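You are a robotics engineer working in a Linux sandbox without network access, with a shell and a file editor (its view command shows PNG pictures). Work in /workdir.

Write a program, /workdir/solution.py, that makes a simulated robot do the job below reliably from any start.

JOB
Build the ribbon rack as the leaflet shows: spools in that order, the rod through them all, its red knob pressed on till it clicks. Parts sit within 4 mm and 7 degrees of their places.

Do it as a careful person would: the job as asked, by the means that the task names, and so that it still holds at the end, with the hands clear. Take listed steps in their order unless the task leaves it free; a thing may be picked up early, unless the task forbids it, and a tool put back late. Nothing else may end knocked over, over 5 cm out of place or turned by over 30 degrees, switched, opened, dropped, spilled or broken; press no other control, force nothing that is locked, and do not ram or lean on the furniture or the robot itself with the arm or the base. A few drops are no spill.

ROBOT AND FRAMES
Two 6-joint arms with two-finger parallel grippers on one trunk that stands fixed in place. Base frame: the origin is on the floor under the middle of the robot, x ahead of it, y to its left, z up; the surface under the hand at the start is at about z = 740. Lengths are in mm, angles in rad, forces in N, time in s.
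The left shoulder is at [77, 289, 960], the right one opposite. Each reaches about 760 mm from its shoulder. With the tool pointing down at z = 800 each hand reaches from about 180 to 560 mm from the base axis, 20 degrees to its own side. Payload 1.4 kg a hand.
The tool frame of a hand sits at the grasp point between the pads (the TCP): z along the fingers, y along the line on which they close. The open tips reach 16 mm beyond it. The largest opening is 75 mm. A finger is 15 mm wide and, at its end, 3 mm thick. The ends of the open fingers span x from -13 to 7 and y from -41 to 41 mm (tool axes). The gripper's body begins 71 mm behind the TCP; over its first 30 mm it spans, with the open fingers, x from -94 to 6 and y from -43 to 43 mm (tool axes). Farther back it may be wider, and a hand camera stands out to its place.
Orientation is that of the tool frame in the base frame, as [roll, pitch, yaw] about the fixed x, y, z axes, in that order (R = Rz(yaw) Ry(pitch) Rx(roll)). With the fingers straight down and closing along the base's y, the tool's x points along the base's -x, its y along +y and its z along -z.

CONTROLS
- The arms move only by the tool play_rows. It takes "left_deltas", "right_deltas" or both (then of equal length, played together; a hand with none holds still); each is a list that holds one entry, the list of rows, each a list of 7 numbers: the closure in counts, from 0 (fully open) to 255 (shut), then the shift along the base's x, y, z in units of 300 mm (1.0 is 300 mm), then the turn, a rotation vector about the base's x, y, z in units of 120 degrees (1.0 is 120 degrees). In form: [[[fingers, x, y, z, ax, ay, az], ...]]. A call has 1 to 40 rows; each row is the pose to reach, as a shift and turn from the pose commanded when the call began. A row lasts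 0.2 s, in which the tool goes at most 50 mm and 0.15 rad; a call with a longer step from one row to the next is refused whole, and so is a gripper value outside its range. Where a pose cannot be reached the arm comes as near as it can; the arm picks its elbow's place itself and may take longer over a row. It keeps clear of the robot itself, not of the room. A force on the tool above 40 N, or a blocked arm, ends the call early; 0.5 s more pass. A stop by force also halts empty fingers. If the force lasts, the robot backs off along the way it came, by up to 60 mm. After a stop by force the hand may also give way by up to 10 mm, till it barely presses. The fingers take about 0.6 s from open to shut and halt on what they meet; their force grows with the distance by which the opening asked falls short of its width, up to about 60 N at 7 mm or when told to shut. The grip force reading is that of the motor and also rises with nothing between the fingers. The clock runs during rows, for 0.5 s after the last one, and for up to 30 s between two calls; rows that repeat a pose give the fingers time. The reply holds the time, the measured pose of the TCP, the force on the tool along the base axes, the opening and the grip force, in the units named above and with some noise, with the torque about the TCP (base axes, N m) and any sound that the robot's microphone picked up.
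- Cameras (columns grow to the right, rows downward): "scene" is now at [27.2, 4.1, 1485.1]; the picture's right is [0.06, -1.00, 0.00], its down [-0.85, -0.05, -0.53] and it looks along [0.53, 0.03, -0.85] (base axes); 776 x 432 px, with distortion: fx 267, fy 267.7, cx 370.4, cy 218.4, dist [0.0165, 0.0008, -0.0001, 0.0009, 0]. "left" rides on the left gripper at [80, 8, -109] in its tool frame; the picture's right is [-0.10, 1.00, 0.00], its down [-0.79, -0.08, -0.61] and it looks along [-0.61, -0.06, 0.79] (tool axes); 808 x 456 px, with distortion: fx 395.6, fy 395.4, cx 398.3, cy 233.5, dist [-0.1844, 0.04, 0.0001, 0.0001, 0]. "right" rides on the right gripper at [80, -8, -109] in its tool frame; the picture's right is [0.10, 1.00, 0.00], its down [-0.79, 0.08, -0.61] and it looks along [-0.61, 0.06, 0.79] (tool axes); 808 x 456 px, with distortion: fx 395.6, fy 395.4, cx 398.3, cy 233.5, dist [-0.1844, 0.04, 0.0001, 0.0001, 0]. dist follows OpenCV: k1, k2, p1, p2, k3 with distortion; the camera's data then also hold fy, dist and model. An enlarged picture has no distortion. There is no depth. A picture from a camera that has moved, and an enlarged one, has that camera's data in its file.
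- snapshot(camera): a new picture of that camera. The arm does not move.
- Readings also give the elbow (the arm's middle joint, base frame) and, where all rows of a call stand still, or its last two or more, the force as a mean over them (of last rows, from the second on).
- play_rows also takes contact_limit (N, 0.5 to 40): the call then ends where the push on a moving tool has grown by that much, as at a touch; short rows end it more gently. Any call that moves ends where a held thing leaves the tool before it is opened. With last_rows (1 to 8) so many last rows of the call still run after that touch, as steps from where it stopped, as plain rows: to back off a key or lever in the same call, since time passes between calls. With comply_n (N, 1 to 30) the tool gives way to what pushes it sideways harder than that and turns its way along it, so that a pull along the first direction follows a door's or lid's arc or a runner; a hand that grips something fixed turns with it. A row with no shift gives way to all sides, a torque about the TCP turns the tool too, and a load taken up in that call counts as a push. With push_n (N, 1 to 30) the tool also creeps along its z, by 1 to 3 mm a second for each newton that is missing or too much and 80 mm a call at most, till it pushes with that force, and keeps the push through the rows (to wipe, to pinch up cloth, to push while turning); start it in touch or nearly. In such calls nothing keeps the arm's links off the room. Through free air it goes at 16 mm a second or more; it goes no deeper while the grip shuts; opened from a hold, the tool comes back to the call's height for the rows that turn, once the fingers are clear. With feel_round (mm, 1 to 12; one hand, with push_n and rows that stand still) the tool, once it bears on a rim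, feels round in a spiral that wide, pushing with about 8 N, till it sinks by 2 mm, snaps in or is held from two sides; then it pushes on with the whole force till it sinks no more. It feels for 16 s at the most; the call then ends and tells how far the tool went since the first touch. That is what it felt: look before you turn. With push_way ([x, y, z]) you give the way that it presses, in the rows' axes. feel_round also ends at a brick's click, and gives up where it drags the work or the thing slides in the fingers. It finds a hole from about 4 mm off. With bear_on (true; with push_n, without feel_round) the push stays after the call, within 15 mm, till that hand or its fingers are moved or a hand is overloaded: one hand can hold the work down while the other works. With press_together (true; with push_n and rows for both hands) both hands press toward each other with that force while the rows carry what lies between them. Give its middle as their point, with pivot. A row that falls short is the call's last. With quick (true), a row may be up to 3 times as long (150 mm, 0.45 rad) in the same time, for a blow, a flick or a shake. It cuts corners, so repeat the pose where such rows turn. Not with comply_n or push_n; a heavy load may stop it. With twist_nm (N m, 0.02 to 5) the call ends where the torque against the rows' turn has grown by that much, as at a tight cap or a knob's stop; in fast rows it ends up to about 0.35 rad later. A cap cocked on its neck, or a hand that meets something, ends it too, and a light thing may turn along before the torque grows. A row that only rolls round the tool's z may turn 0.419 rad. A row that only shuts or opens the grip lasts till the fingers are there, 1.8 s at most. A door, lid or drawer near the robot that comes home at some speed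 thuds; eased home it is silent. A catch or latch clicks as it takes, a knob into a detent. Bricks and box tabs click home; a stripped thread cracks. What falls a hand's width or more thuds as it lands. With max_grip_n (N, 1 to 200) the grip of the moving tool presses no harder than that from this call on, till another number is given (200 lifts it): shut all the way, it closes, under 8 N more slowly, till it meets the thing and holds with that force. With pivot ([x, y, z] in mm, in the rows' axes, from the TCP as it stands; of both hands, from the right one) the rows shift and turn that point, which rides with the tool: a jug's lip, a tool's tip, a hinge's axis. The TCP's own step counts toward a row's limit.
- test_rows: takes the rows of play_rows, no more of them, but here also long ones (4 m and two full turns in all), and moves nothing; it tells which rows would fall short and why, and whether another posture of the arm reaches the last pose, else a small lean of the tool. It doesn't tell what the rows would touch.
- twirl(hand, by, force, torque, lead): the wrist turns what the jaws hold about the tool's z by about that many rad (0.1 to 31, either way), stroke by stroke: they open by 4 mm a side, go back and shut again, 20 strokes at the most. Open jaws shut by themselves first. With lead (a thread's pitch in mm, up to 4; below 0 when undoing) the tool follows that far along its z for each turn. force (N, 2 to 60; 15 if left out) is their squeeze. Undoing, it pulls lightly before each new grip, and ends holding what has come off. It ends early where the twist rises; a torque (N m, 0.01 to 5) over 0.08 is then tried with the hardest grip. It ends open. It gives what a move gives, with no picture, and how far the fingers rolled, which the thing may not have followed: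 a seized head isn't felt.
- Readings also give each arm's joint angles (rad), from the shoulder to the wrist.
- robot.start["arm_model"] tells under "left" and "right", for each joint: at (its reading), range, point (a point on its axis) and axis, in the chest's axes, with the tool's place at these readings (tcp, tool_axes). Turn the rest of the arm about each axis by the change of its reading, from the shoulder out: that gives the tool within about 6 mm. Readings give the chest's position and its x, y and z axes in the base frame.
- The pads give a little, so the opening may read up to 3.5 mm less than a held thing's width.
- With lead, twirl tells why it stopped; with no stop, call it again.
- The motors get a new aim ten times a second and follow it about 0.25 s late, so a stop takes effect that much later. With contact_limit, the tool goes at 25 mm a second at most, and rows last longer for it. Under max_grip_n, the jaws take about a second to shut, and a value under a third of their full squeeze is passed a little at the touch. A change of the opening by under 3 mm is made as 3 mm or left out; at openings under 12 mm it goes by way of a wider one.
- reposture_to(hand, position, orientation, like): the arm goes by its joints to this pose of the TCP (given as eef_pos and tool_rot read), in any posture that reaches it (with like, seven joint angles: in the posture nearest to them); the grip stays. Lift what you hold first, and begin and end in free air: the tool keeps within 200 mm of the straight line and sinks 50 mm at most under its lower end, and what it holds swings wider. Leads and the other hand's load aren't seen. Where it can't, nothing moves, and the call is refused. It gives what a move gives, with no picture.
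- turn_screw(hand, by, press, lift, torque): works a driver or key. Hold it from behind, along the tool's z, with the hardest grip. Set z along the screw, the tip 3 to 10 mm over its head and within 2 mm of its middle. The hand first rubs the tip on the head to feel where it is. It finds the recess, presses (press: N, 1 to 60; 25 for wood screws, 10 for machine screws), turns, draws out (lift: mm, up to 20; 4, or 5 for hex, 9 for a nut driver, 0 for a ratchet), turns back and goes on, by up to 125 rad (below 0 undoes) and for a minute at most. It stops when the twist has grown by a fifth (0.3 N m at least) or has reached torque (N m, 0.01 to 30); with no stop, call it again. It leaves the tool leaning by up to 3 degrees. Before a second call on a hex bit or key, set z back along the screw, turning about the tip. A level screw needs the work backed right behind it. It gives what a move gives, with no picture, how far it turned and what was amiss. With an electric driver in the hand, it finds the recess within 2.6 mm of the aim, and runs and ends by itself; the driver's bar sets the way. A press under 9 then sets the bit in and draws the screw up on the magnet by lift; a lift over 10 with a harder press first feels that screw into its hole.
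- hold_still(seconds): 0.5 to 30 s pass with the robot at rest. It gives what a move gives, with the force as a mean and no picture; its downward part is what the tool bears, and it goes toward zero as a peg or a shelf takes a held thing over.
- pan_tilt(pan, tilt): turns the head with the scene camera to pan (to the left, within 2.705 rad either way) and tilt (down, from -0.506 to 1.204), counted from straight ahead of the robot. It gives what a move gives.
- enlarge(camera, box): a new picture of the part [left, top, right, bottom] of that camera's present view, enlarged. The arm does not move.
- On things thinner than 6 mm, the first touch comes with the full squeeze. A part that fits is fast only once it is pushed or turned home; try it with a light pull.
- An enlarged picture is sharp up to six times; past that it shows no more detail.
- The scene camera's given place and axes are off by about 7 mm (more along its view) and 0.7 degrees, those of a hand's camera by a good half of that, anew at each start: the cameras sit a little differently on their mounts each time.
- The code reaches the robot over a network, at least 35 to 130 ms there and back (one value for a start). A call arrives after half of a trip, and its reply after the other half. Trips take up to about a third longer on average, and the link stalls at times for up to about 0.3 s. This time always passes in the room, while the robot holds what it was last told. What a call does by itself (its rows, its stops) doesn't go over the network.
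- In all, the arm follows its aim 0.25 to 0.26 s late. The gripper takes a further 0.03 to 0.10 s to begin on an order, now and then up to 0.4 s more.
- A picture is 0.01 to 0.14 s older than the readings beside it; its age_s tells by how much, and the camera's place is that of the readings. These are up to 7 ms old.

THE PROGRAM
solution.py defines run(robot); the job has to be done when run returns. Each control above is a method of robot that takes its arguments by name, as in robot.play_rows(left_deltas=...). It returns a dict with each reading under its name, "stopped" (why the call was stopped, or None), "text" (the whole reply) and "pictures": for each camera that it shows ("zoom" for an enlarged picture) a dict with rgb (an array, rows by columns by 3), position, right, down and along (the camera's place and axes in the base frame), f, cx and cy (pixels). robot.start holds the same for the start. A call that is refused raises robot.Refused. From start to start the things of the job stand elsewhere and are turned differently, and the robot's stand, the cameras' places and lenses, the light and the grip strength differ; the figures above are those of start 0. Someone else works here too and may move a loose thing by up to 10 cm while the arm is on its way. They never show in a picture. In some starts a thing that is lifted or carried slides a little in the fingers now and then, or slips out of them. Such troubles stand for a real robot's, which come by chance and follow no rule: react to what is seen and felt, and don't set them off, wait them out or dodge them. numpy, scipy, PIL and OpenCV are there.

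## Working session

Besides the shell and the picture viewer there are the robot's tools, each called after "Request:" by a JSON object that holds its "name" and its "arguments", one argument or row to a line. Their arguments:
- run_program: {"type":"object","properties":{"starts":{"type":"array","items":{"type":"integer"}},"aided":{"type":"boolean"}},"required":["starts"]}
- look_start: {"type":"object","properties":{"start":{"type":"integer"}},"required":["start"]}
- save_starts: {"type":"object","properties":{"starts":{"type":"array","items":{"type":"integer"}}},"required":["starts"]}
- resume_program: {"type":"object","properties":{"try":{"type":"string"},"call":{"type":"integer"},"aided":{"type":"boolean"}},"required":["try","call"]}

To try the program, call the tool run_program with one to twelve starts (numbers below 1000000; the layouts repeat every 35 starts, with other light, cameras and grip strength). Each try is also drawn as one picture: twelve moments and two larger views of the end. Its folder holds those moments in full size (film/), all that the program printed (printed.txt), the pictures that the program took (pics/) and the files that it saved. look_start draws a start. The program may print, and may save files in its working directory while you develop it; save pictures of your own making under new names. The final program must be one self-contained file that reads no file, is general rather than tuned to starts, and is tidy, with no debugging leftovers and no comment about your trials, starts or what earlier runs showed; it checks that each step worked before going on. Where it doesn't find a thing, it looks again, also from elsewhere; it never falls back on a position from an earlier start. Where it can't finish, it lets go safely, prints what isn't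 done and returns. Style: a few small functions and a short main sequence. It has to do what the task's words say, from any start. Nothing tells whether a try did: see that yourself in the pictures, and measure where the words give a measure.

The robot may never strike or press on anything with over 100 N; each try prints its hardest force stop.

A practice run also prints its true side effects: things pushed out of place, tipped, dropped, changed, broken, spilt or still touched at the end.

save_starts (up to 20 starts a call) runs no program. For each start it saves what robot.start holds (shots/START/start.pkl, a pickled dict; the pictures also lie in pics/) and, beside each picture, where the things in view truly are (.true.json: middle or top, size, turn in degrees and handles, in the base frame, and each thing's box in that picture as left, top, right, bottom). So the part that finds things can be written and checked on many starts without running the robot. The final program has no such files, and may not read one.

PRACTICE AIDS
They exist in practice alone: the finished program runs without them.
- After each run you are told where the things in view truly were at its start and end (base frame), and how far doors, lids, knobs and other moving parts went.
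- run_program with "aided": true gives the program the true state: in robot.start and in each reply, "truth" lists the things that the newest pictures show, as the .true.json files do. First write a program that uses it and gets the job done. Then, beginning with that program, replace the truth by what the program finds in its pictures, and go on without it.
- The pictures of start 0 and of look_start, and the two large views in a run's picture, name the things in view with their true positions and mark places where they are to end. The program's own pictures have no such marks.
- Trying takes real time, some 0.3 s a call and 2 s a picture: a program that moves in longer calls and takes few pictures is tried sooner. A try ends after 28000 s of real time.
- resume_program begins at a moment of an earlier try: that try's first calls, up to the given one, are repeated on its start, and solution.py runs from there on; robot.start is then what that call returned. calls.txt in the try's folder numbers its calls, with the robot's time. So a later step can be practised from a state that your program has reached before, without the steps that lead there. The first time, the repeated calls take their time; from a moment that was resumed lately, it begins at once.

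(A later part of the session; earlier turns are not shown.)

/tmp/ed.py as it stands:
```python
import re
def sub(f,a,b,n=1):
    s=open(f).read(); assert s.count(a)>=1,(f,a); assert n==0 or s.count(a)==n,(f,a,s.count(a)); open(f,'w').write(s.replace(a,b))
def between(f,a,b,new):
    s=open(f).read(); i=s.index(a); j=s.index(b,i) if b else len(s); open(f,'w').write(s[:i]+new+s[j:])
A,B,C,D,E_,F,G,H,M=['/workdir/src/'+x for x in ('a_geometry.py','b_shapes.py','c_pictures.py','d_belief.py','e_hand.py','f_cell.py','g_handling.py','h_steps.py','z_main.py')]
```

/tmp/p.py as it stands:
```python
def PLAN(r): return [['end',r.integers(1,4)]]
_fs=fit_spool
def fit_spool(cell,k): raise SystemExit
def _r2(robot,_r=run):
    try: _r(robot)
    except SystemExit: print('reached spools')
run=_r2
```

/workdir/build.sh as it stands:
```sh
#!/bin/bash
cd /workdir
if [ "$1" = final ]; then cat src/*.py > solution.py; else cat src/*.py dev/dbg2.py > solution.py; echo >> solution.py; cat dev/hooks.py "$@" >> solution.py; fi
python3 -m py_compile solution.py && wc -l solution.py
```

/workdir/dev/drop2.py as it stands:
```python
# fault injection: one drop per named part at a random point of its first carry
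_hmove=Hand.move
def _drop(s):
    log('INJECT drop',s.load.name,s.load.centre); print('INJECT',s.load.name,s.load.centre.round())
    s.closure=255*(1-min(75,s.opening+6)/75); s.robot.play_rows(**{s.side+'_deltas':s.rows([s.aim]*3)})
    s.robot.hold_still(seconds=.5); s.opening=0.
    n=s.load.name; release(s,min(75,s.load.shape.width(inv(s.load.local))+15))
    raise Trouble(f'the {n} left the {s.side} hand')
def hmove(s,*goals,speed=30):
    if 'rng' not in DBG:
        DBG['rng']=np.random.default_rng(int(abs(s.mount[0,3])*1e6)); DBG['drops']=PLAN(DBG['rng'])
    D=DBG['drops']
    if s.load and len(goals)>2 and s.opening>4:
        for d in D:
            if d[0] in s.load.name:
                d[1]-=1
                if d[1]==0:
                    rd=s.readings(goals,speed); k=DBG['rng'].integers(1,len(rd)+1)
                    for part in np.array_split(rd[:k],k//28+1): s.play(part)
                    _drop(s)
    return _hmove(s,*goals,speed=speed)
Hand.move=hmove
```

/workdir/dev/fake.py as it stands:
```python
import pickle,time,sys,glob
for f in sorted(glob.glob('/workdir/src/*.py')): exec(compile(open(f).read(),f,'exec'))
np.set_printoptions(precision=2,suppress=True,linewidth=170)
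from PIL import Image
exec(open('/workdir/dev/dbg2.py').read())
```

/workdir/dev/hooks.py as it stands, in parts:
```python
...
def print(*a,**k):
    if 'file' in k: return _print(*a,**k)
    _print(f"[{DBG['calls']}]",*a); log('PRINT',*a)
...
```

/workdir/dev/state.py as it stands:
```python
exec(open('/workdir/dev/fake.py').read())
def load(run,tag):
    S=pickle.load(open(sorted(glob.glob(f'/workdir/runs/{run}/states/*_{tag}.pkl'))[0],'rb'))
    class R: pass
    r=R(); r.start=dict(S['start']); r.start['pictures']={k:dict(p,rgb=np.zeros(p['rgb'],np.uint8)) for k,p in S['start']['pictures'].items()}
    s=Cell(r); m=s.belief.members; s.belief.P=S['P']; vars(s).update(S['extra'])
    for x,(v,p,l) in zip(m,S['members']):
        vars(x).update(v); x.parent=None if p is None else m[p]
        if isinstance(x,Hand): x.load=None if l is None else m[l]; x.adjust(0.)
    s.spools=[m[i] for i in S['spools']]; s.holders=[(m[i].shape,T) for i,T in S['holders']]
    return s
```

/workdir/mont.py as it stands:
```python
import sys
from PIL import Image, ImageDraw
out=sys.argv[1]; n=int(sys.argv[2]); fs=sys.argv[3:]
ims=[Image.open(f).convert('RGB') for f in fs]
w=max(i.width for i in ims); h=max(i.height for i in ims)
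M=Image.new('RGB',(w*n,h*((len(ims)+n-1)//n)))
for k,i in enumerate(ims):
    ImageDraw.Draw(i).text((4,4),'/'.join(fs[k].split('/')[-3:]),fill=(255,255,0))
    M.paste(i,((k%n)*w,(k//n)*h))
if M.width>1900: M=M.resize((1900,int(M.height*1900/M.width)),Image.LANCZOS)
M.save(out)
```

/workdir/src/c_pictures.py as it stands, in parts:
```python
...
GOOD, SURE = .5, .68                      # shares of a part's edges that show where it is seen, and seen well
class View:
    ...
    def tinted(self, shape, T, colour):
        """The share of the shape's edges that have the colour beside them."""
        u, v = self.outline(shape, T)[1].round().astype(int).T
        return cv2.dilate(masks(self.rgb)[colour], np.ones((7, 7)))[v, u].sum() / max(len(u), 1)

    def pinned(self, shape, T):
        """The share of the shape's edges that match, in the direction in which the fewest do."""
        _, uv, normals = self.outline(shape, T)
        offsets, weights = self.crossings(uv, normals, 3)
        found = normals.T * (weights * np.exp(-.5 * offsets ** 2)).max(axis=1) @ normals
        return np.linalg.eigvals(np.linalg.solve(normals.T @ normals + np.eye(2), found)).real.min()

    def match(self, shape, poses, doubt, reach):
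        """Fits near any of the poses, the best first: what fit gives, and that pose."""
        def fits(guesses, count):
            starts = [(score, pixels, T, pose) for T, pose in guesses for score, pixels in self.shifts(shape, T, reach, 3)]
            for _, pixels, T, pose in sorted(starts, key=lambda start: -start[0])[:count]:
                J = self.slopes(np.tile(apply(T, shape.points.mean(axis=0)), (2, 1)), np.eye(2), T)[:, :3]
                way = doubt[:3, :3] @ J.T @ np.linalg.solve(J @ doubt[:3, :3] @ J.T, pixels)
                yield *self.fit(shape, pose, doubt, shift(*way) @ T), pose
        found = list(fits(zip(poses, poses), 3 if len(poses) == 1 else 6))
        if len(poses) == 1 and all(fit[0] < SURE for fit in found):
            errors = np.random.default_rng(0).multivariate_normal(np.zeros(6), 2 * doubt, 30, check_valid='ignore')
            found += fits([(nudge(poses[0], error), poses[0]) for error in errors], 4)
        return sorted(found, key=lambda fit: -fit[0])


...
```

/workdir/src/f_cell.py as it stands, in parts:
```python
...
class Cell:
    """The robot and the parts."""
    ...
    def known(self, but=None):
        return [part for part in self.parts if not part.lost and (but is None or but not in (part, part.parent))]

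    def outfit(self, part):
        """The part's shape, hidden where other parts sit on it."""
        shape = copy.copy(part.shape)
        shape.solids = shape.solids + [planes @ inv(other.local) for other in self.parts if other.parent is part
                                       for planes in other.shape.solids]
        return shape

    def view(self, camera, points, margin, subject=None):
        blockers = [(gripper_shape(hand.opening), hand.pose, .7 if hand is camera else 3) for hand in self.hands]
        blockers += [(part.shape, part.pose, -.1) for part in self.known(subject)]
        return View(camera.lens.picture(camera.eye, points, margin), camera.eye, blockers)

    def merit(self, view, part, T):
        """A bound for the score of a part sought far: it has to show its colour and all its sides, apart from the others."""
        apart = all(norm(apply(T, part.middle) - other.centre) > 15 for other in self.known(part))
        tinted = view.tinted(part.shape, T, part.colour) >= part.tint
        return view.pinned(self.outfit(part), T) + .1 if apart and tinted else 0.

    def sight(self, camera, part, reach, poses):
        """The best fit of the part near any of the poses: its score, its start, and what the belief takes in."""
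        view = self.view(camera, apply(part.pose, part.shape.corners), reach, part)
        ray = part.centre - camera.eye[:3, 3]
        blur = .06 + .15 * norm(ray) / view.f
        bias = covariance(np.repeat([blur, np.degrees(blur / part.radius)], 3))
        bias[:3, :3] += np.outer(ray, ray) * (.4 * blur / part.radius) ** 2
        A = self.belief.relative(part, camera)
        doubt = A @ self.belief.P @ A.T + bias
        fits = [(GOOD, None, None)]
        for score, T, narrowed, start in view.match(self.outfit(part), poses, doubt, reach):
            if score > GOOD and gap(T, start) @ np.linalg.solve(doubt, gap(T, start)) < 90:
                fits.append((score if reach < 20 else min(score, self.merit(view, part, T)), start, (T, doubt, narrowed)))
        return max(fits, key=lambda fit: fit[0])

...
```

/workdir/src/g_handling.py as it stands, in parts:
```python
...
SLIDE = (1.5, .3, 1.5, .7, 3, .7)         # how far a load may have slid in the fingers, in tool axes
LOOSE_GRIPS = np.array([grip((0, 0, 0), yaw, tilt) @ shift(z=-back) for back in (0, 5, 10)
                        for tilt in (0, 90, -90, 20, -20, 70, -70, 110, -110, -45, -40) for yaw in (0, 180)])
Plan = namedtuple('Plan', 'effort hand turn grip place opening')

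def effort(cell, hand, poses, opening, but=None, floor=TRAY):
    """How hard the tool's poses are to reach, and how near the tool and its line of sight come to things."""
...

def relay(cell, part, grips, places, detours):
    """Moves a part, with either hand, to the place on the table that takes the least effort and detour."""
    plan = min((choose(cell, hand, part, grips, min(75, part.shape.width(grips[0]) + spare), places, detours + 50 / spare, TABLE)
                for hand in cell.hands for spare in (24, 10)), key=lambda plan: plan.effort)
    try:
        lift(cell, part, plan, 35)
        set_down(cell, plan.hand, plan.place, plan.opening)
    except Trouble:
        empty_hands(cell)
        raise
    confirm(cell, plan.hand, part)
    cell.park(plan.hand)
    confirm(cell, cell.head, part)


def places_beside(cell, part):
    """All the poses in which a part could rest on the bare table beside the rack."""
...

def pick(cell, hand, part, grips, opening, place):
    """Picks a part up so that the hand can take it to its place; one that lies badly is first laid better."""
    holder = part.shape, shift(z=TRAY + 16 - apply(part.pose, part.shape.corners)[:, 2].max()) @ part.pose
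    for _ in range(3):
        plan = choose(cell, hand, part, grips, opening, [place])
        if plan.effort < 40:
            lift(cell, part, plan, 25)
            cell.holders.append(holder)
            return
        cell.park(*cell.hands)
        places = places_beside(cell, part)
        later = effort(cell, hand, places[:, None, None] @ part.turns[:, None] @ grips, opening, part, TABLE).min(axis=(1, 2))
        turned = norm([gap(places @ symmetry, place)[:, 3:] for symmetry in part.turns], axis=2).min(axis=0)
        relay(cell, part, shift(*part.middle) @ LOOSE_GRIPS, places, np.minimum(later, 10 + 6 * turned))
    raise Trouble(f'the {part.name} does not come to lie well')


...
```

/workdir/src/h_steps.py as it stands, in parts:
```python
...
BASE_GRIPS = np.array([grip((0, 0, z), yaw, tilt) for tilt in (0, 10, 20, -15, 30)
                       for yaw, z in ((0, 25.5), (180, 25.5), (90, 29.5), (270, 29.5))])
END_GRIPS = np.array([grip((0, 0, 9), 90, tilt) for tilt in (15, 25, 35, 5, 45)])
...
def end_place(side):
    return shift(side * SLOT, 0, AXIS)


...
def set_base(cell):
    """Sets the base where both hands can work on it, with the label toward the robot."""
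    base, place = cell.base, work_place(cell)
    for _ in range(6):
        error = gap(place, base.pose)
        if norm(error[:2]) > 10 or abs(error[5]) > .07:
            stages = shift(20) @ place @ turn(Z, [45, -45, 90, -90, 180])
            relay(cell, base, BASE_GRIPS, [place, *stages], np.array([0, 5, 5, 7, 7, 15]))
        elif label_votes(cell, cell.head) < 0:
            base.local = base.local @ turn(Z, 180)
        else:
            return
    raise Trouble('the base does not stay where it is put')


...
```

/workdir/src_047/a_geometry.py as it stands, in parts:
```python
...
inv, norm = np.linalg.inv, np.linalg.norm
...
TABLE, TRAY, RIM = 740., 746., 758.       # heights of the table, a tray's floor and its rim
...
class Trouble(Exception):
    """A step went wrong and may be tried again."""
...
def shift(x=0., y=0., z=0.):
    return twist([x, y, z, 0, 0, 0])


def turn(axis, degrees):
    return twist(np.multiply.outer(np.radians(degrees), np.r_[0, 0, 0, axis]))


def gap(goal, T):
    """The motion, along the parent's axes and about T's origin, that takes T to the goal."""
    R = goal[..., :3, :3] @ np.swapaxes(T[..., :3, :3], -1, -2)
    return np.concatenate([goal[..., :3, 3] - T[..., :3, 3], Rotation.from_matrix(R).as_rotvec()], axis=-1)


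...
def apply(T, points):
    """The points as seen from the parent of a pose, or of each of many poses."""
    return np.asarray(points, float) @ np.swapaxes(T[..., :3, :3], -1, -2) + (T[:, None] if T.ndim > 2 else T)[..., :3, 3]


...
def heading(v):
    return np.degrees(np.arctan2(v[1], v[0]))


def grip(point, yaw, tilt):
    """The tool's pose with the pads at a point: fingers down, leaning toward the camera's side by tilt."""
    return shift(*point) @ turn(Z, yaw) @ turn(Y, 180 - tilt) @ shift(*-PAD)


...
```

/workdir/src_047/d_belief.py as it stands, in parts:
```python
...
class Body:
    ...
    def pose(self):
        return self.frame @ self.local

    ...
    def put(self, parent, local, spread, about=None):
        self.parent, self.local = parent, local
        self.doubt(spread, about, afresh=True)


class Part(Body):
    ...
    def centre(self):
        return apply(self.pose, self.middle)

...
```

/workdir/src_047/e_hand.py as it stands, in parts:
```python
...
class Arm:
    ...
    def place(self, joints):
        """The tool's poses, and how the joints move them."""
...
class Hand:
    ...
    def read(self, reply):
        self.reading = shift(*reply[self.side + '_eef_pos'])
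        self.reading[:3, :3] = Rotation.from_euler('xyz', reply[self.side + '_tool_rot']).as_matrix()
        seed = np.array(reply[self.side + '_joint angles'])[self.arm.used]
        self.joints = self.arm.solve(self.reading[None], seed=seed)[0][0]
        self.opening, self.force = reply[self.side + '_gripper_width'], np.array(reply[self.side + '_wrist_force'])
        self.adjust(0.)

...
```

```bash
cd /workdir && sed -i 's/3 if len(poses) == 1 else 6/3 if len(poses) == 1 else 10/' src/c_pictures.py && sed -i 's/integers(1,4)/integers(1,3)/' /tmp/p.py && ./build.sh dev/drop2.py /tmp/p.py
```

```text
1621 solution.py
```

Request:
{"name": "run_program", "arguments": {
  "starts": [71,73,78,79,66,63]
}}

```text
start 71: the program ran to its end; ended at 319 s after 226 calls; force stops 0; side effects: none; picture: runs/056_start71/film.png
truly, at the start (base frame, mm): ribbon rack base middle [441.0, 114.0, 759.0], turned -41.0 degrees; red ribbon spool middle [435.0, 385.0, 773.0], turned 5.0 degrees; yellow ribbon spool middle [297.0, 474.0, 773.0], turned 5.0 degrees; teal ribbon spool middle [427.0, 484.0, 773.0], turned 5.0 degrees; purple ribbon spool middle [305.0, 374.0, 773.0], turned 5.0 degrees; white rack end middle [461.0, -95.0, 781.0], turned -84.0 degrees; white rack end middle [467.0, -155.0, 781.0], turned -84.0 degrees; wooden ribbon rod middle [328.0, -164.0, 760.0], turned -81.0 degrees; red end knob middle [424.0, -220.0, 754.0], turned -84.0 degrees; ribbon spool tray middle [366.0, 429.0, 749.0], turned -85.0 degrees; ribbon rod tray middle [397.0, -157.0, 748.0], turned -84.0 degrees; iron type holder middle [590.0, 390.0, 750.0], turned -90.0 degrees; roller handle middle [590.0, -111.0, 765.0], turned -90.0 degrees
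truly, at the end (base frame, mm): ribbon rack base middle [423.0, 111.0, 759.0], turned -70.0 degrees; red ribbon spool middle [435.0, 385.0, 773.0], turned 5.0 degrees; yellow ribbon spool middle [297.0, 474.0, 773.0], turned 5.0 degrees; teal ribbon spool middle [427.0, 484.0, 773.0], turned 5.0 degrees; purple ribbon spool middle [305.0, 374.0, 773.0], turned 5.0 degrees; white rack end middle [443.0, 55.0, 781.0], turned -70.0 degrees; white rack end middle [639.0, 264.0, 751.0], turned -62.0 degrees; wooden ribbon rod middle [328.0, -164.0, 760.0], turned -78.0 degrees; red end knob middle [424.0, -220.0, 754.0], turned -84.0 degrees; ribbon spool tray middle [366.0, 429.0, 749.0], turned -85.0 degrees; ribbon rod tray middle [397.0, -157.0, 748.0], turned -84.0 degrees; iron type holder middle [590.0, 390.0, 750.0], turned -90.0 degrees
[123] INJECT end [403. 143. 875.]
[127] Trouble: the end left the right hand.
[150] Trouble: the end is out of reach.
[174] Trouble: the end is out of reach.
[198] Trouble: the end is out of reach.
[224] Trouble: the end is out of reach.
[224] Not done: second end, spool 1, spool 2, spool 3, spool 4, rod, knob, last look.

start 73: the program ran to its end; ended at 274 s after 202 calls; force stops 0; side effects: none; picture: runs/056_start73/film.png
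truly, at the start (base frame, mm): ribbon rack base middle [401.0, 59.0, 759.0], turned 110.0 degrees; red ribbon spool middle [410.0, 274.0, 773.0], turned -2.0 degrees; yellow ribbon spool middle [284.0, 378.0, 773.0], turned -2.0 degrees; teal ribbon spool middle [414.0, 373.0, 773.0], turned -2.0 degrees; purple ribbon spool middle [280.0, 278.0, 773.0], turned -2.0 degrees; white rack end middle [428.0, -211.0, 781.0], turned -86.0 degrees; white rack end middle [433.0, -271.0, 781.0], turned -86.0 degrees; wooden ribbon rod middle [293.0, -277.0, 760.0], turned -82.0 degrees; red end knob middle [388.0, -335.0, 754.0], turned -86.0 degrees; ribbon spool tray middle [347.0, 326.0, 749.0], turned -92.0 degrees; ribbon rod tray middle [363.0, -272.0, 748.0], turned -86.0 degrees; iron type holder middle [590.0, 290.0, 750.0], turned -90.0 degrees; roller handle middle [590.0, -211.0, 765.0], turned -90.0 degrees
truly, at the end (base frame, mm): ribbon rack base middle [384.0, -26.0, 759.0], turned -83.0 degrees; red ribbon spool middle [410.0, 274.0, 773.0], turned -2.0 degrees; yellow ribbon spool middle [284.0, 378.0, 773.0], turned -2.0 degrees; teal ribbon spool middle [414.0, 373.0, 773.0], turned -2.0 degrees; purple ribbon spool middle [280.0, 278.0, 773.0], turned -2.0 degrees; white rack end middle [392.0, -84.0, 781.0], turned -83.0 degrees; white rack end middle [377.0, 33.0, 781.0], turned -83.0 degrees; wooden ribbon rod middle [293.0, -277.0, 760.0], turned -79.0 degrees; ribbon spool tray middle [347.0, 326.0, 749.0], turned -92.0 degrees; ribbon rod tray middle [363.0, -272.0, 748.0], turned -86.0 degrees; roller handle middle [590.0, -211.0, 765.0], turned -90.0 degrees; iron type holder middle [590.0, 290.0, 750.0], turned -90.0 degrees; ribbon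 rack leaflet middle [804.0, 11.0, 873.0], turned -93.0 degrees
[124] INJECT end [400. -89. 871.]
[128] Trouble: the end left the right hand.
[202] reached spools

start 78: the program ran to its end; ended at 270 s after 214 calls; force stops 0; side effects: none; picture: runs/056_start78/film.png
truly, at the start (base frame, mm): ribbon rack base middle [506.0, 45.0, 759.0], turned 142.0 degrees; red ribbon spool middle [539.0, 260.0, 773.0], turned 1.0 degrees; yellow ribbon spool middle [406.0, 357.0, 773.0], turned 1.0 degrees; teal ribbon spool middle [536.0, 360.0, 773.0], turned 1.0 degrees; purple ribbon spool middle [409.0, 257.0, 773.0], turned 1.0 degrees; white rack end middle [563.0, -189.0, 781.0], turned -88.0 degrees; white rack end middle [566.0, -249.0, 781.0], turned -88.0 degrees; wooden ribbon rod middle [426.0, -250.0, 760.0], turned -84.0 degrees; red end knob middle [518.0, -311.0, 754.0], turned -88.0 degrees; ribbon rod tray middle [496.0, -247.0, 748.0], turned -88.0 degrees; ribbon spool tray middle [472.0, 308.0, 749.0], turned -89.0 degrees; roller handle middle [690.0, -211.0, 765.0], turned -90.0 degrees
truly, at the end (base frame, mm): ribbon rack base middle [403.0, 6.0, 759.0], turned -79.0 degrees; red ribbon spool middle [539.0, 260.0, 773.0], turned 1.0 degrees; yellow ribbon spool middle [406.0, 357.0, 773.0], turned 1.0 degrees; teal ribbon spool middle [536.0, 360.0, 773.0], turned 1.0 degrees; purple ribbon spool middle [409.0, 257.0, 773.0], turned 1.0 degrees; white rack end middle [414.0, -52.0, 781.0], turned -79.0 degrees; white rack end middle [392.0, 64.0, 781.0], turned -79.0 degrees; ribbon spool tray middle [472.0, 308.0, 749.0], turned -89.0 degrees; ribbon rod tray middle [496.0, -247.0, 748.0], turned -88.0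 degrees; iron type holder middle [690.0, 290.0, 750.0], turned -90.0 degrees; roller handle middle [690.0, -211.0, 765.0], turned -90.0 degrees
[151] INJECT end [ 554. -236.  870.]
[155] Trouble: the end left the right hand.
[214] reached spools

start 79: the program ran to its end; ended at 235 s after 202 calls; force stops 0; side effects: none; picture: runs/056_start79/film.png
truly, at the start (base frame, mm): ribbon rack base middle [437.0, 90.0, 759.0], turned -8.0 degrees; red ribbon spool middle [485.0, 273.0, 773.0], turned -4.0 degrees; yellow ribbon spool middle [362.0, 382.0, 773.0], turned -4.0 degrees; teal ribbon spool middle [492.0, 372.0, 773.0], turned -4.0 degrees; purple ribbon spool middle [355.0, 282.0, 773.0], turned -4.0 degrees; white rack end middle [505.0, -115.0, 781.0], turned -83.0 degrees; white rack end middle [512.0, -175.0, 781.0], turned -83.0 degrees; wooden ribbon rod middle [373.0, -187.0, 760.0], turned -80.0 degrees; red end knob middle [470.0, -240.0, 754.0], turned -83.0 degrees; ribbon spool tray middle [423.0, 327.0, 749.0], turned -94.0 degrees; ribbon rod tray middle [442.0, -178.0, 748.0], turned -83.0 degrees; iron type holder middle [640.0, 290.0, 750.0], turned -90.0 degrees
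truly, at the end (base frame, mm): ribbon rack base middle [428.0, 74.0, 759.0], turned -70.0 degrees; red ribbon spool middle [485.0, 273.0, 773.0], turned -4.0 degrees; yellow ribbon spool middle [362.0, 382.0, 773.0], turned -4.0 degrees; teal ribbon spool middle [492.0, 372.0, 773.0], turned -4.0 degrees; purple ribbon spool middle [355.0, 282.0, 773.0], turned -4.0 degrees; white rack end middle [448.0, 19.0, 781.0], turned -70.0 degrees; white rack end middle [408.0, 129.0, 781.0], turned -70.0 degrees; wooden ribbon rod middle [373.0, -187.0, 760.0], turned -76.0 degrees; red end knob middle [470.0, -240.0, 754.0], turned -83.0 degrees; ribbon spool tray middle [423.0, 327.0, 749.0], turned -94.0 degrees; iron type holder middle [640.0, 290.0, 750.0], turned -90.0 degrees; ribbon rod tray middle [442.0, -178.0, 748.0], turned -83.0 degrees; roller handle middle [640.0, -211.0, 765.0], turned -90.0 degrees
[72] INJECT end [ 494. -117.  822.]
[76] Trouble: the end left the right hand.
[202] reached spools

start 66: the program ran to its end; ended at 286 s after 241 calls; force stops 0; side effects: none; picture: runs/056_start66/film.png
truly, at the start (base frame, mm): ribbon rack base middle [541.0, 141.0, 759.0], turned 171.0 degrees; red ribbon spool middle [520.0, 371.0, 773.0], turned 4.0 degrees; yellow ribbon spool middle [382.0, 461.0, 773.0], turned 4.0 degrees; teal ribbon spool middle [512.0, 471.0, 773.0], turned 4.0 degrees; purple ribbon spool middle [390.0, 361.0, 773.0], turned 4.0 degrees; white rack end middle [527.0, -85.0, 781.0], turned -83.0 degrees; white rack end middle [534.0, -145.0, 781.0], turned -83.0 degrees; wooden ribbon rod middle [394.0, -156.0, 760.0], turned -80.0 degrees; red end knob middle [491.0, -210.0, 754.0], turned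 -83.0 degrees; ribbon spool tray middle [451.0, 416.0, 749.0], turned -86.0 degrees; ribbon rod tray middle [464.0, -148.0, 748.0], turned -83.0 degrees
truly, at the end (base frame, mm): ribbon rack base middle [411.0, 107.0, 759.0], turned -70.0 degrees; red ribbon spool middle [520.0, 371.0, 773.0], turned 4.0 degrees; yellow ribbon spool middle [382.0, 461.0, 773.0], turned 4.0 degrees; teal ribbon spool middle [512.0, 471.0, 773.0], turned 4.0 degrees; purple ribbon spool middle [390.0, 361.0, 773.0], turned 4.0 degrees; white rack end middle [330.0, 35.0, 774.0], turned -88.0 degrees; white rack end middle [534.0, -145.0, 781.0], turned -83.0 degrees; wooden ribbon rod middle [394.0, -156.0, 760.0], turned -77.0 degrees; red end knob middle [491.0, -210.0, 754.0], turned -83.0 degrees; ribbon spool tray middle [451.0, 416.0, 749.0], turned -86.0 degrees
[89] INJECT end [420.  49. 822.]
[93] Trouble: the end left the right hand.
[128] Trouble: the end is out of reach.
[166] Trouble: the end is not where it was expected.
[200] Trouble: the end is not where it was expected.
[238] Trouble: the end is not where it was expected.
[238] Not done: first end, second end, spool 1, spool 2, spool 3, spool 4, rod, knob, last look.

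start 63: the program ran to its end; ended at 245 s after 153 calls; force stops 0; side effects: none; picture: runs/056_start63/film.png
truly, at the start (base frame, mm): ribbon rack base middle [396.0, 89.0, 759.0], turned -7.0 degrees; red ribbon spool middle [415.0, 325.0, 773.0], turned -6.0 degrees; yellow ribbon spool middle [295.0, 437.0, 773.0], turned -6.0 degrees; teal ribbon spool middle [424.0, 424.0, 773.0], turned -6.0 degrees; purple ribbon spool middle [285.0, 337.0, 773.0], turned -6.0 degrees; white rack end middle [439.0, -140.0, 781.0], turned -80.0 degrees; white rack end middle [450.0, -199.0, 781.0], turned -80.0 degrees; wooden ribbon rod middle [311.0, -219.0, 760.0], turned -77.0 degrees; red end knob middle [411.0, -267.0, 754.0], turned -80.0 degrees; ribbon spool tray middle [355.0, 381.0, 749.0], turned -96.0 degrees; ribbon rod tray middle [380.0, -207.0, 748.0], turned -80.0 degrees; iron type holder middle [590.0, 340.0, 750.0], turned -90.0 degrees; roller handle middle [590.0, -161.0, 765.0], turned -90.0 degrees; ribbon rack leaflet middle [747.0, 90.0, 873.0], turned -89.0 degrees
truly, at the end (base frame, mm): ribbon rack base middle [391.0, 60.0, 759.0], turned -70.0 degrees; red ribbon spool middle [415.0, 325.0, 773.0], turned -6.0 degrees; yellow ribbon spool middle [295.0, 437.0, 773.0], turned -6.0 degrees; teal ribbon spool middle [424.0, 424.0, 773.0], turned -6.0 degrees; purple ribbon spool middle [285.0, 337.0, 773.0], turned -6.0 degrees; white rack end middle [474.0, -134.0, 774.0], turned -81.0 degrees; white rack end middle [450.0, -199.0, 781.0], turned -80.0 degrees; wooden ribbon rod middle [311.0, -219.0, 760.0], turned -76.0 degrees; red end knob middle [411.0, -267.0, 754.0], turned -80.0 degrees; ribbon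 spool tray middle [355.0, 381.0, 749.0], turned -96.0 degrees; ribbon rod tray middle [380.0, -207.0, 748.0], turned -80.0 degrees; iron type holder middle [590.0, 340.0, 750.0], turned -90.0 degrees
[78] INJECT end [ 447. -138.  847.]
[82] Trouble: the end left the right hand.
[100] Trouble: the end is out of reach.
[117] Trouble: the end is out of reach.
[134] Trouble: the end is out of reach.
[151] Trouble: the end is out of reach.
[151] Not done: first end, second end, spool 1, spool 2, spool 3, spool 4, rod, knob, last look.
```

```bash
cd /workdir && for s in 63 66; do echo == $s; grep -n "PRINT Trouble: the end left" -A400 runs/056_start$s/log.txt | grep -vE "pinned|tint|head .*(spool|rod|knob|base)" | cut -c1-170 | head -42; done
```

```text
== 63
149:[82 110s] PRINT Trouble: the end left the right hand.
150-[82 110s] >> get_clear
151-[83 111s]    call {'contact_limit': 40} F [[-0.4, -1.1, -0.2]]
152-[84 112s]    call {'contact_limit': 40} F [[1.1, -0.3, 0.6]]
196-[92 116s]  look 38 head end ok 0.72 0.49 [-0.1  3.9 -2.8  0.3  0.3  0.8] chi 0
201-[93 116s]  look 39 head end ok 0.65 0.61 [-5.6  5.  -6.1 -1.1 -3.6  2.1] chi 3
202-[94 116s]  look 40 head end FAIL 0.32 0.27 [  2.8 -17.2   1.7  -0.3   0.8   4.1] chi 1
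209-[95 116s]  look 41 head end ok 0.65 0.61 [ 8.2 -4.  -5.3 -1.1 -3.9  2. ] chi 3
218-[96 116s]  look 42 head end ok 0.63 0.63 [-1.6  1.   2.8 -0.   0.3 -0.2] chi 0
235-[98 116s] >> fit_end 1
236-[98 116s]   = choose ('right', 'end', inf, 'z', array([-10.,  -2.,  -3.]), 'yaw', 11, 'to', array([420.7,   5.6, 788. ]), array([ 3., -9., -0.]))
237-[98 116s] >> relay end   
238-[98 116s]   = choose ('left', 'end', inf, 'z', array([-10.,  -2.,   0.]), 'yaw', -80, 'to', array([285.8,  82.7, 782. ]), array([10.,  0.,  0.]))
239-[98 116s]   = choose ('left', 'end', inf, 'z', array([-10.,  -2.,   0.]), 'yaw', -80, 'to', array([285.8,  82.7, 782. ]), array([10.,  0.,  0.]))
240-[98 116s]   = choose ('right', 'end', inf, 'z', array([-10.,  -2.,   0.]), 'yaw', -80, 'to', array([285.8,  82.7, 782. ]), array([10.,  0.,  0.]))
241-[98 116s]   = choose ('right', 'end', inf, 'z', array([-10.,  -2.,   0.]), 'yaw', -80, 'to', array([285.8,  82.7, 782. ]), array([10.,  0.,  0.]))
242-[98 116s] >> empty_hands
243-[98 116s] >> get_clear
244-[99 145s]    call {'contact_limit': 40} F [[-1.3, -0.2, -0.4]]
245-[100 146s]    call {'contact_limit': 40} F [[-0.2, 1.4, 0.4]]
246-[100 146s] PRINT Trouble: the end is out of reach.
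247-[100 146s] >> get_clear
248-[101 147s]    call {'contact_limit': 40} F [[-1.4, -0.2, -0.1]]
249-[102 148s]    call {'contact_limit': 40} F [[-0.7, 0.6, -0.4]]
289-[109 148s]  look 50 head end ok 0.72 0.45 [ 1.3  4.  -2.5  0.3  0.3  0.7] chi 0
294-[110 148s]  look 51 head end ok 0.66 0.61 [-5.7  5.  -6.  -1.1 -3.6  2.1] chi 3
295-[111 148s]  look 52 head end FAIL 0.32 0.28 [  2.8 -17.5   1.8  -0.3   0.8   4.4] chi 1
300-[112 148s]  look 53 head end ok 0.66 0.62 [ 9.4 -4.8 -4.9 -1.  -3.8  2. ] chi 3
309-[113 148s]  look 54 head end ok 0.63 0.63 [-1.3  0.6  2.  -0.   0.  -0.1] chi 0
324-[115 148s] >> fit_end 1
325-[115 148s]   = choose ('right', 'end', inf, 'z', array([-10.,  -2.,  -3.]), 'yaw', 11, 'to', array([420.7,   5.8, 788. ]), array([ 3., -9., -0.]))
326-[115 148s] >> relay end   
327-[115 148s]   = choose ('left', 'end', inf, 'z', array([-10.,  -2.,   0.]), 'yaw', -81, 'to', array([285.8,  82.9, 782. ]), array([10.,  0.,  0.]))
328-[115 148s]   = choose ('left', 'end', inf, 'z', array([-10.,  -2.,   0.]), 'yaw', -81, 'to', array([285.8,  82.9, 782. ]), array([10.,  0.,  0.]))
329-[115 148s]   = choose ('right', 'end', inf, 'z', array([-10.,  -2.,   0.]), 'yaw', -81, 'to', array([285.8,  82.9, 782. ]), array([10.,  0.,  0.]))
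330-[115 148s]   = choose ('right', 'end', inf, 'z', array([-10.,  -2.,   0.]), 'yaw', -81, 'to', array([285.8,  82.9, 782. ]), array([10.,  0.,  0.]))
331-[115 148s] >> empty_hands
332-[115 148s] >> get_clear
333-[116 177s]    call {'contact_limit': 40} F [[-1.1, -0.3, -0.5]]
334-[117 178s]    call {'contact_limit': 40} F [[-0.9, 0.5, -1.0]]
335-[117 178s] PRINT Trouble: the end is out of reach.
336-[117 178s] >> get_clear
== 66
183:[93 121s] PRINT Trouble: the end left the right hand.
184-[93 121s] >> get_clear
185-[94 122s]    call {'contact_limit': 40} F [[-0.3, 0.5, 0.6]]
186-[95 123s]    call {'contact_limit': 40} F [[0.2, 1.2, 0.6]]
234-[103 129s]  look 47 head end ok 0.67 0.63 [-10.4  -0.6   0.8   1.9   1.8   3.8] chi 1
239-[104 129s]  look 48 head end ok 0.68 0.68 [-11.7   5.3  -1.   -0.3  -2.8  -2.2] chi 1
240-[105 129s]  look 49 head end FAIL 0.32 0.32 [ 16.8 -10.4   3.3  -0.5   5.8  11.6] chi 6
251-[106 129s]  look 50 head end FAIL 0.62 0.56 [ 9.7 -5.2 -0.3  0.1 -0.  -3.1] chi 0
254-[107 129s]  look 51 head end ok 0.78 0.43 [11.   8.7  0.3  0.6  0.2  0.4] chi 0
257-[108 129s]  look 52 head end ok 0.68 0.41 [-12.1   5.3  -0.6  -0.3  -2.8  -2.2] chi 1
258-[109 129s]  look 53 head end FAIL 0.31 0.31 [ 3.2 -8.  -1.9 -1.9  1.3  0.9] chi 1
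275-[110 129s]  look 54 head end ok 0.67 0.65 [-10.4  -0.6   0.8   1.9   1.7   3.8] chi 1
286-[111 129s]  look 55 head end FAIL 0.62 0.56 [ 9.6 -5.1  0.2 -0.  -0.  -3.1] chi 0
291-[112 129s]  look 56 head end ok 0.67 0.67 [-1.2  0.3 -0.3 -0.3 -2.8 -2.2] chi 1
294-[113 129s]  look 57 head end ok 0.68 0.40 [ 0.8 -0.3 -1.2  0.  -0.5  0.1] chi 0
340-[126 129s] >> fit_end 1
341-[126 129s]   = choose ('right', 'end', inf, 'z', array([10.,  1., -0.]), 'yaw', -85, 'to', array([420.1,  52.8, 788.1]), array([ 3., -9., -0.]))
342-[126 129s] >> relay end   
343-[126 129s]   = choose ('left', 'end', inf, 'z', array([9., 3., 0.]), 'yaw', 107, 'to', array([285.5, 130.6, 782. ]), array([10.,  0.,  0.]))
344-[126 129s]   = choose ('left', 'end', inf, 'z', array([9., 3., 0.]), 'yaw', 107, 'to', array([285.5, 130.6, 782. ]), array([10.,  0.,  0.]))
345-[126 129s]   = choose ('right', 'end', inf, 'z', array([9., 3., 0.]), 'yaw', 107, 'to', array([285.5, 130.6, 782. ]), array([10.,  0.,  0.]))
346-[126 129s]   = choose ('right', 'end', inf, 'z', array([9., 3., 0.]), 'yaw', 107, 'to', array([285.5, 130.6, 782. ]), array([10.,  0.,  0.]))
347-[126 129s] >> empty_hands
348-[126 129s] >> get_clear
349-[127 168s]    call {'contact_limit': 40} F [[-1.4, -1.0, -1.7]]
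350-[128 168s]    call {'contact_limit': 40} F [[-2.5, 0.4, -0.5]]
351-[128 168s] PRINT Trouble: the end is out of reach.
352-[128 168s] >> get_clear
353-[129 169s]    call {'contact_limit': 40} F [[-2.1, -2.1, -1.2]]
354-[130 170s]    call {'contact_limit': 40} F [[-1.3, 0.4, -0.7]]
404-[137 170s]  look 76 head end ok 0.67 0.60 [-10.4  -0.6   1.    1.9   1.7   3.9] chi 1
407-[138 170s]  look 77 head end ok 0.68 0.39 [-11.    5.1  -1.2  -0.3  -2.8  -2.2] chi 1
408-[139 170s]  look 78 head end FAIL 0.32 0.31 [ 4.9 -8.  -2.1 -1.8  1.2 -9.2] chi 2
423-[140 170s]  look 79 head end FAIL 0.58 0.56 [19.6 30.4  0.1  0.3  0.  -1. ] chi 1
436-[141 170s]  look 80 head end FAIL 0.63 0.61 [  4.6 -11.2  -0.2   0.5   0.1   1. ] chi 0
437-[142 170s]  look 81 head end FAIL 0.47 0.38 [-33.5  19.8  -0.2  -1.1   0.9  12.5] chi 3
438-[143 170s]  look 82 head end FAIL 0.43 0.36 [-34.6  22.3  -0.4  -0.6   0.3   0.1] chi 2
453-[144 170s]  look 83 head end ok 0.76 0.72 [-12.9  -9.7  -8.5  -2.3   4.    4.3] chi 1
454-[145 170s]  look 84 head end FAIL 0.31 0.31 [ 16.2 -10.3   3.1  -1.2   5.9   2.1] chi 5
473-[146 170s]  look 85 head end ok 0.66 0.63 [-10.3  -0.6   0.9   1.9   1.8   3.8] chi 1
488-[147 170s]  look 86 head end FAIL 0.62 0.59 [ 2.9 -4.7  0.  -0.2 -0.1 -3. ] chi 0
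499-[148 170s]  look 87 head end FAIL 0.62 0.61 [  4.4 -12.   -0.4   0.3   0.1   1. ] chi 0
```

```bash
cd /workdir && python3 mont.py /tmp/m.png 3 runs/056_start66/looks/0{47,48,50,51,83}.jpg runs/056_start63/looks/038.jpg; grep -n "head end ok" runs/056_start71/log.txt | sed -n 3,6p
```

```text
236:[138 170s]  look 61 head end ok 0.71 0.71 [11.9  5.5  0.3 11.7  5.8 -0.8] chi 19
338:[162 205s]  look 80 head end ok 0.80 0.16 [-0.8 -0.4  0.9  0.8  0.4  0. ] chi 0
448:[186 243s]  look 99 head end ok 0.70 0.50 [ 0.6  1.5  0.3 12.1  4.9  8.9] chi 20
553:[211 280s]  look 119 head end ok 0.51 0.51 [-15.8  -9.   -4.6  -3.3   3.2   7.7] chi 4
```

View /tmp/m.png

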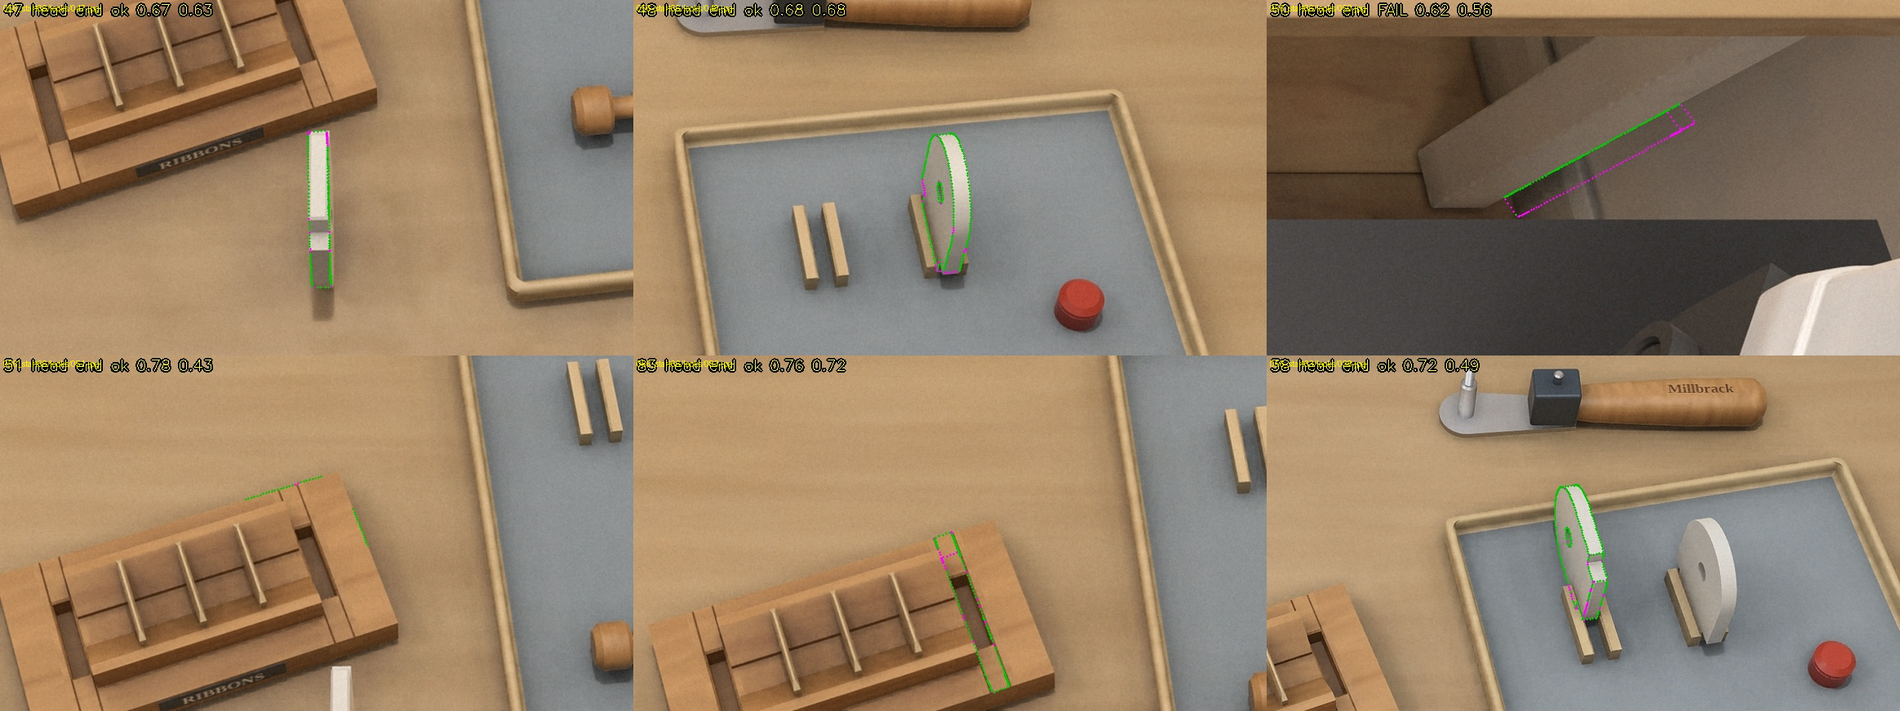

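```bash
cd /workdir && cat > /tmp/p2.py <<'EOF'
exec(open('/tmp/ed.py').read())
between(F,"    def merit(","    def sight(",'''    def merit(self, view, part, T):
        """A bound for the score of a part sought far: it has to show its colour and all its sides, apart from the others."""
        if any(norm(apply(T, part.middle) - other.centre) < 15 for other in self.known(part)):
            return 0.
        return min(view.pinned(self.outfit(part), T) + .1, GOOD + .03 + 2 * (view.tinted(part.shape, T, part.colour) - part.tint))

''')
sub(G,"Plan = namedtuple(","""FACE_GRIPS = np.array([grip((0, 0, 0), 90, tilt) @ shift(z=-back) for back in (12, 18) for tilt in range(-135, 136, 10)])
Plan = namedtuple(""")
sub(G,"def relay(cell, part, grips, places, detours):","def relay(cell, part, families, places, detours):")
sub(G,"for hand in cell.hands for spare in (24, 10)), key","for grips in families for hand in cell.hands for spare in (24, 10)), key")
sub(G,"        relay(cell, part, shift(*part.middle) @ LOOSE_GRIPS, places,","""        families = [shift(*part.middle) @ loose for loose in [LOOSE_GRIPS] + [FACE_GRIPS] * (part in cell.ends)]
        relay(cell, part, families, places,""")
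sub(H,"relay(cell, base, BASE_GRIPS,","relay(cell, base, [BASE_GRIPS],")
EOF
python3 /tmp/p2.py && cat > /tmp/e2.py <<'EOF'
exec(open('/workdir/dev/state.py').read())
for run in ('056_start63',):
    c=load(run,'empty_hands')
    for e in c.ends: print(e.centre,e.pose[:3,:3].T.round(1).tolist(),e.lost)
    e=max(c.ends,key=lambda e:e.centre[1])
    for h in c.hands:
        p=e.pose@e.turns[:,None]@shift(*e.middle)@FACE_GRIPS
        k=effort(c,h,p,32,e); print(h.side,[(round(np.degrees(np.arctan2(T[0,2],-T[2,2]))),round(heading(-T[:2,0])),round(v,1)) for T,v in zip(p.reshape(-1,4,4),k.ravel()) if v<np.inf])
EOF
python3 /tmp/e2.py
```

```text
[ 486.   -132.67  770.49] [[0.2, -1.0, -0.0], [-0.0, 0.0, -1.0], [1.0, 0.2, -0.0]] False
[ 467.14 -201.13  770.26] [[0.2, -1.0, 0.0], [1.0, 0.2, 0.1], [-0.1, 0.0, 1.0]] False
left [(44, 9, np.float64(280.7)), (44, 9, np.float64(147.7)), (34, -171, np.float64(11.8)), (34, -171, np.float64(10.9))]
right [(5, 9, np.float64(0.5)), (14, 9, np.float64(0.2)), (24, 9, np.float64(0.2)), (34, 9, np.float64(0.2)), (44, 9, np.float64(0.2)), (5, 9, np.float64(0.5)), (14, 9, np.float64(0.2)), (24, 9, np.float64(0.2)), (34, 9, np.float64(0.2)), (44, 9, np.float64(0.2))]
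```

```bash
cd /workdir && cat > /tmp/e2.py <<'EOF'
exec(open('/workdir/dev/state.py').read())
def lift(cell,part,plan,h):
    if plan.effort==np.inf: raise Trouble('oor')
    part.local=part.local@plan.turn; T=part.pose@plan.grip; U=plan.place@plan.grip
    f=lambda T:(round(np.degrees(np.arccos(-T[2,2]))*np.sign(T[2,0])),round(heading(-T[:2,0])))
    print('  ',plan.hand.side,round(plan.effort,1),round(plan.opening),f(T),'->',f(U),plan.place[:3,3].round(),'arch',plan.place[:3,2].round(1),round(time.time()-t0))
def set_down(cell,hand,place,opening): P.put(None,place,SLIDE)
def confirm(*a): pass
Cell.park=lambda *a:None
Cell.bare=lambda s,p:(p[...,0]>250)&(p[...,1]>-60)&(p[...,1]<220)
empty_hands=lambda c:None
for run in sys.argv[1:]:
    c=load(run,'empty_hands'); t0=time.time()
    P=max(c.ends,key=lambda e:e.centre[1]); print(run,P.centre,P.pose[:3,2])
    if run.endswith('66'): P.put(None,shift(337,35,768)@turn(Z,92)@turn(X,90),SLIDE); c.ends[c.ends[0] is P].lost=True;print(P.pose[:3,2])
    try: pick(c,c.right,P,END_GRIPS,36,c.base.pose@end_place(1)); print('ok')
    except Trouble as e: print(e)
EOF
export OMP_NUM_THREADS=1; python3 /tmp/e2.py 056_start63 & python3 /tmp/e2.py 056_start66; wait
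```

```text
056_start63 [ 486.   -132.67  770.49] [ 0.99  0.17 -0.  ]
   left 33.2 32 (45, -171) -> (45, 76) [284.  77. 768.] arch [-0.2 -1.   0. ] 30
   left 3.9 32 (35, -104) -> (-55, -102) [307.  27. 782.] arch [0. 0. 1.] 61
   right 0.5 36 (-15, 78) -> (-15, 20) [421.   6. 788.] arch [-0. -0.  1.] 62
ok
056_start66 [320.15  37.04 781.24] [ 0.03 -0.03  1.  ]
[1.   0.03 0.  ]
   left 27.4 32 (25, -178) -> (25, 36) [300.  71. 768.] arch [-0.8 -0.6  0. ] 28
   left 21.9 32 (-5, 36) -> (-5, 16) [320.  16. 768.] arch [-1.  -0.3  0. ] 57
   left 21.9 32 (-5, 16) -> (-5, 16) [320.  16. 768.] arch [-1.  -0.3  0. ] 86
the end does not come to lie well
```

```bash
cd /workdir && cat > /tmp/e3.py <<'EOF'
exec(open('/workdir/dev/state.py').read())
Cell.bare=lambda s,p:(p[...,0]>250)&(p[...,1]>-60)&(p[...,1]<220)
c=load('056_start63','empty_hands'); P=max(c.ends,key=lambda e:e.centre[1])
places=places_beside(c,P); up=places[places[:,2,2]>.9]; print(len(places),len(up),c.base.centre)
for name,rest,grips,op in (('side',turn(X,90),FACE_GRIPS,32),('flat',turn(Y,-90),LOOSE_GRIPS,75)):
    grips=shift(*P.middle)@grips
    drop={h:effort(c,h,up[:,None]@grips,op,P,TABLE).min(axis=0) for h in c.hands}
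    for spot in ((300,20),(480,140),(510,40)):
        row=[]
        for a in range(0,360,30):
            T=turn(Z,a)@rest; T=turn(Z,a-heading(T[:2,2]))@T
            T=shift(*spot,TABLE-apply(T,P.shape.corners)[:,2].min())@T; P.local=T
            row.append(min((effort(c,h,T@P.turns[:,None]@grips,op,P,TABLE)+drop[h]).min() for h in c.hands))
        print(name,spot,np.round(row))
EOF
python3 /tmp/e3.py
```

```text
288 85 [400.39  61.62 759.04]
side (300, 20) [inf inf  1.  1.  1. inf inf inf  4. 17.  1.  1.]
side (480, 140) [inf inf  4.  1.  1.  1.  1.  1.  1.  4. inf inf]
side (510, 40) [inf inf inf  1.  1.  1.  1.  1.  4.  4. inf inf]
flat (300, 20) [inf inf  2.  2.  2. inf inf inf  2.  3.  2.  8.]
flat (480, 140) [inf inf 10.  2.  2.  2.  2. inf inf  3. inf inf]
flat (510, 40) [inf inf inf  2.  3. inf inf  3.  2.  3. inf inf]
```

```bash
cd /workdir && cat > /tmp/p3.py <<'EOF'
exec(open('/tmp/ed.py').read())
sub(G,"""        turned = norm([gap(places @ symmetry, place)[:, 3:] for symmetry in part.turns], axis=2).min(axis=0)
""","""        turned = np.min([awkwardness(places @ symmetry, place) for symmetry in part.turns], axis=0)
""")
sub(G,"def pick(cell,",'''def awkwardness(poses, place):
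    """How far each pose is turned from the place; tipping a thing forward is harder than tipping it sideways."""
    return norm(gap(poses, place)[:, 3:], axis=1) + 2 * abs(poses[:, 0, :3] @ place[2, :3])


def pick(cell,''')
EOF
python3 /tmp/p3.py; export OMP_NUM_THREADS=1; python3 /tmp/e2.py 056_start63 & python3 /tmp/e2.py 056_start66; wait; ./build.sh dev/drop2.py /tmp/p.py
```

```text
056_start66 [320.15  37.04 781.24] [ 0.03 -0.03  1.  ]
[1.   0.03 0.  ]
   left 29.4 32 (25, -178) -> (25, 90) [494. 136. 768.] arch [ 0. -1.  0.] 30
   right 4.4 32 (-55, 90) -> (35, 129) [327.  18. 782.] arch [0. 0. 1.] 58
   right 0.8 36 (-25, 129) -> (-25, 20) [420.  54. 788.] arch [-0. -0.  1.] 58
ok
056_start63 [ 486.   -132.67  770.49] [ 0.99  0.17 -0.  ]
   left 33.9 32 (45, -171) -> (45, 90) [474. 145. 768.] arch [ 0. -1.  0.] 31
   right 8.0 32 (-55, 90) -> (35, 159) [515.  40. 782.] arch [0. 0. 1.] 63
   right 2.4 36 (-45, -21) -> (-45, 20) [421.   6. 788.] arch [-0. -0.  1.] 63
ok
1628 solution.py
```

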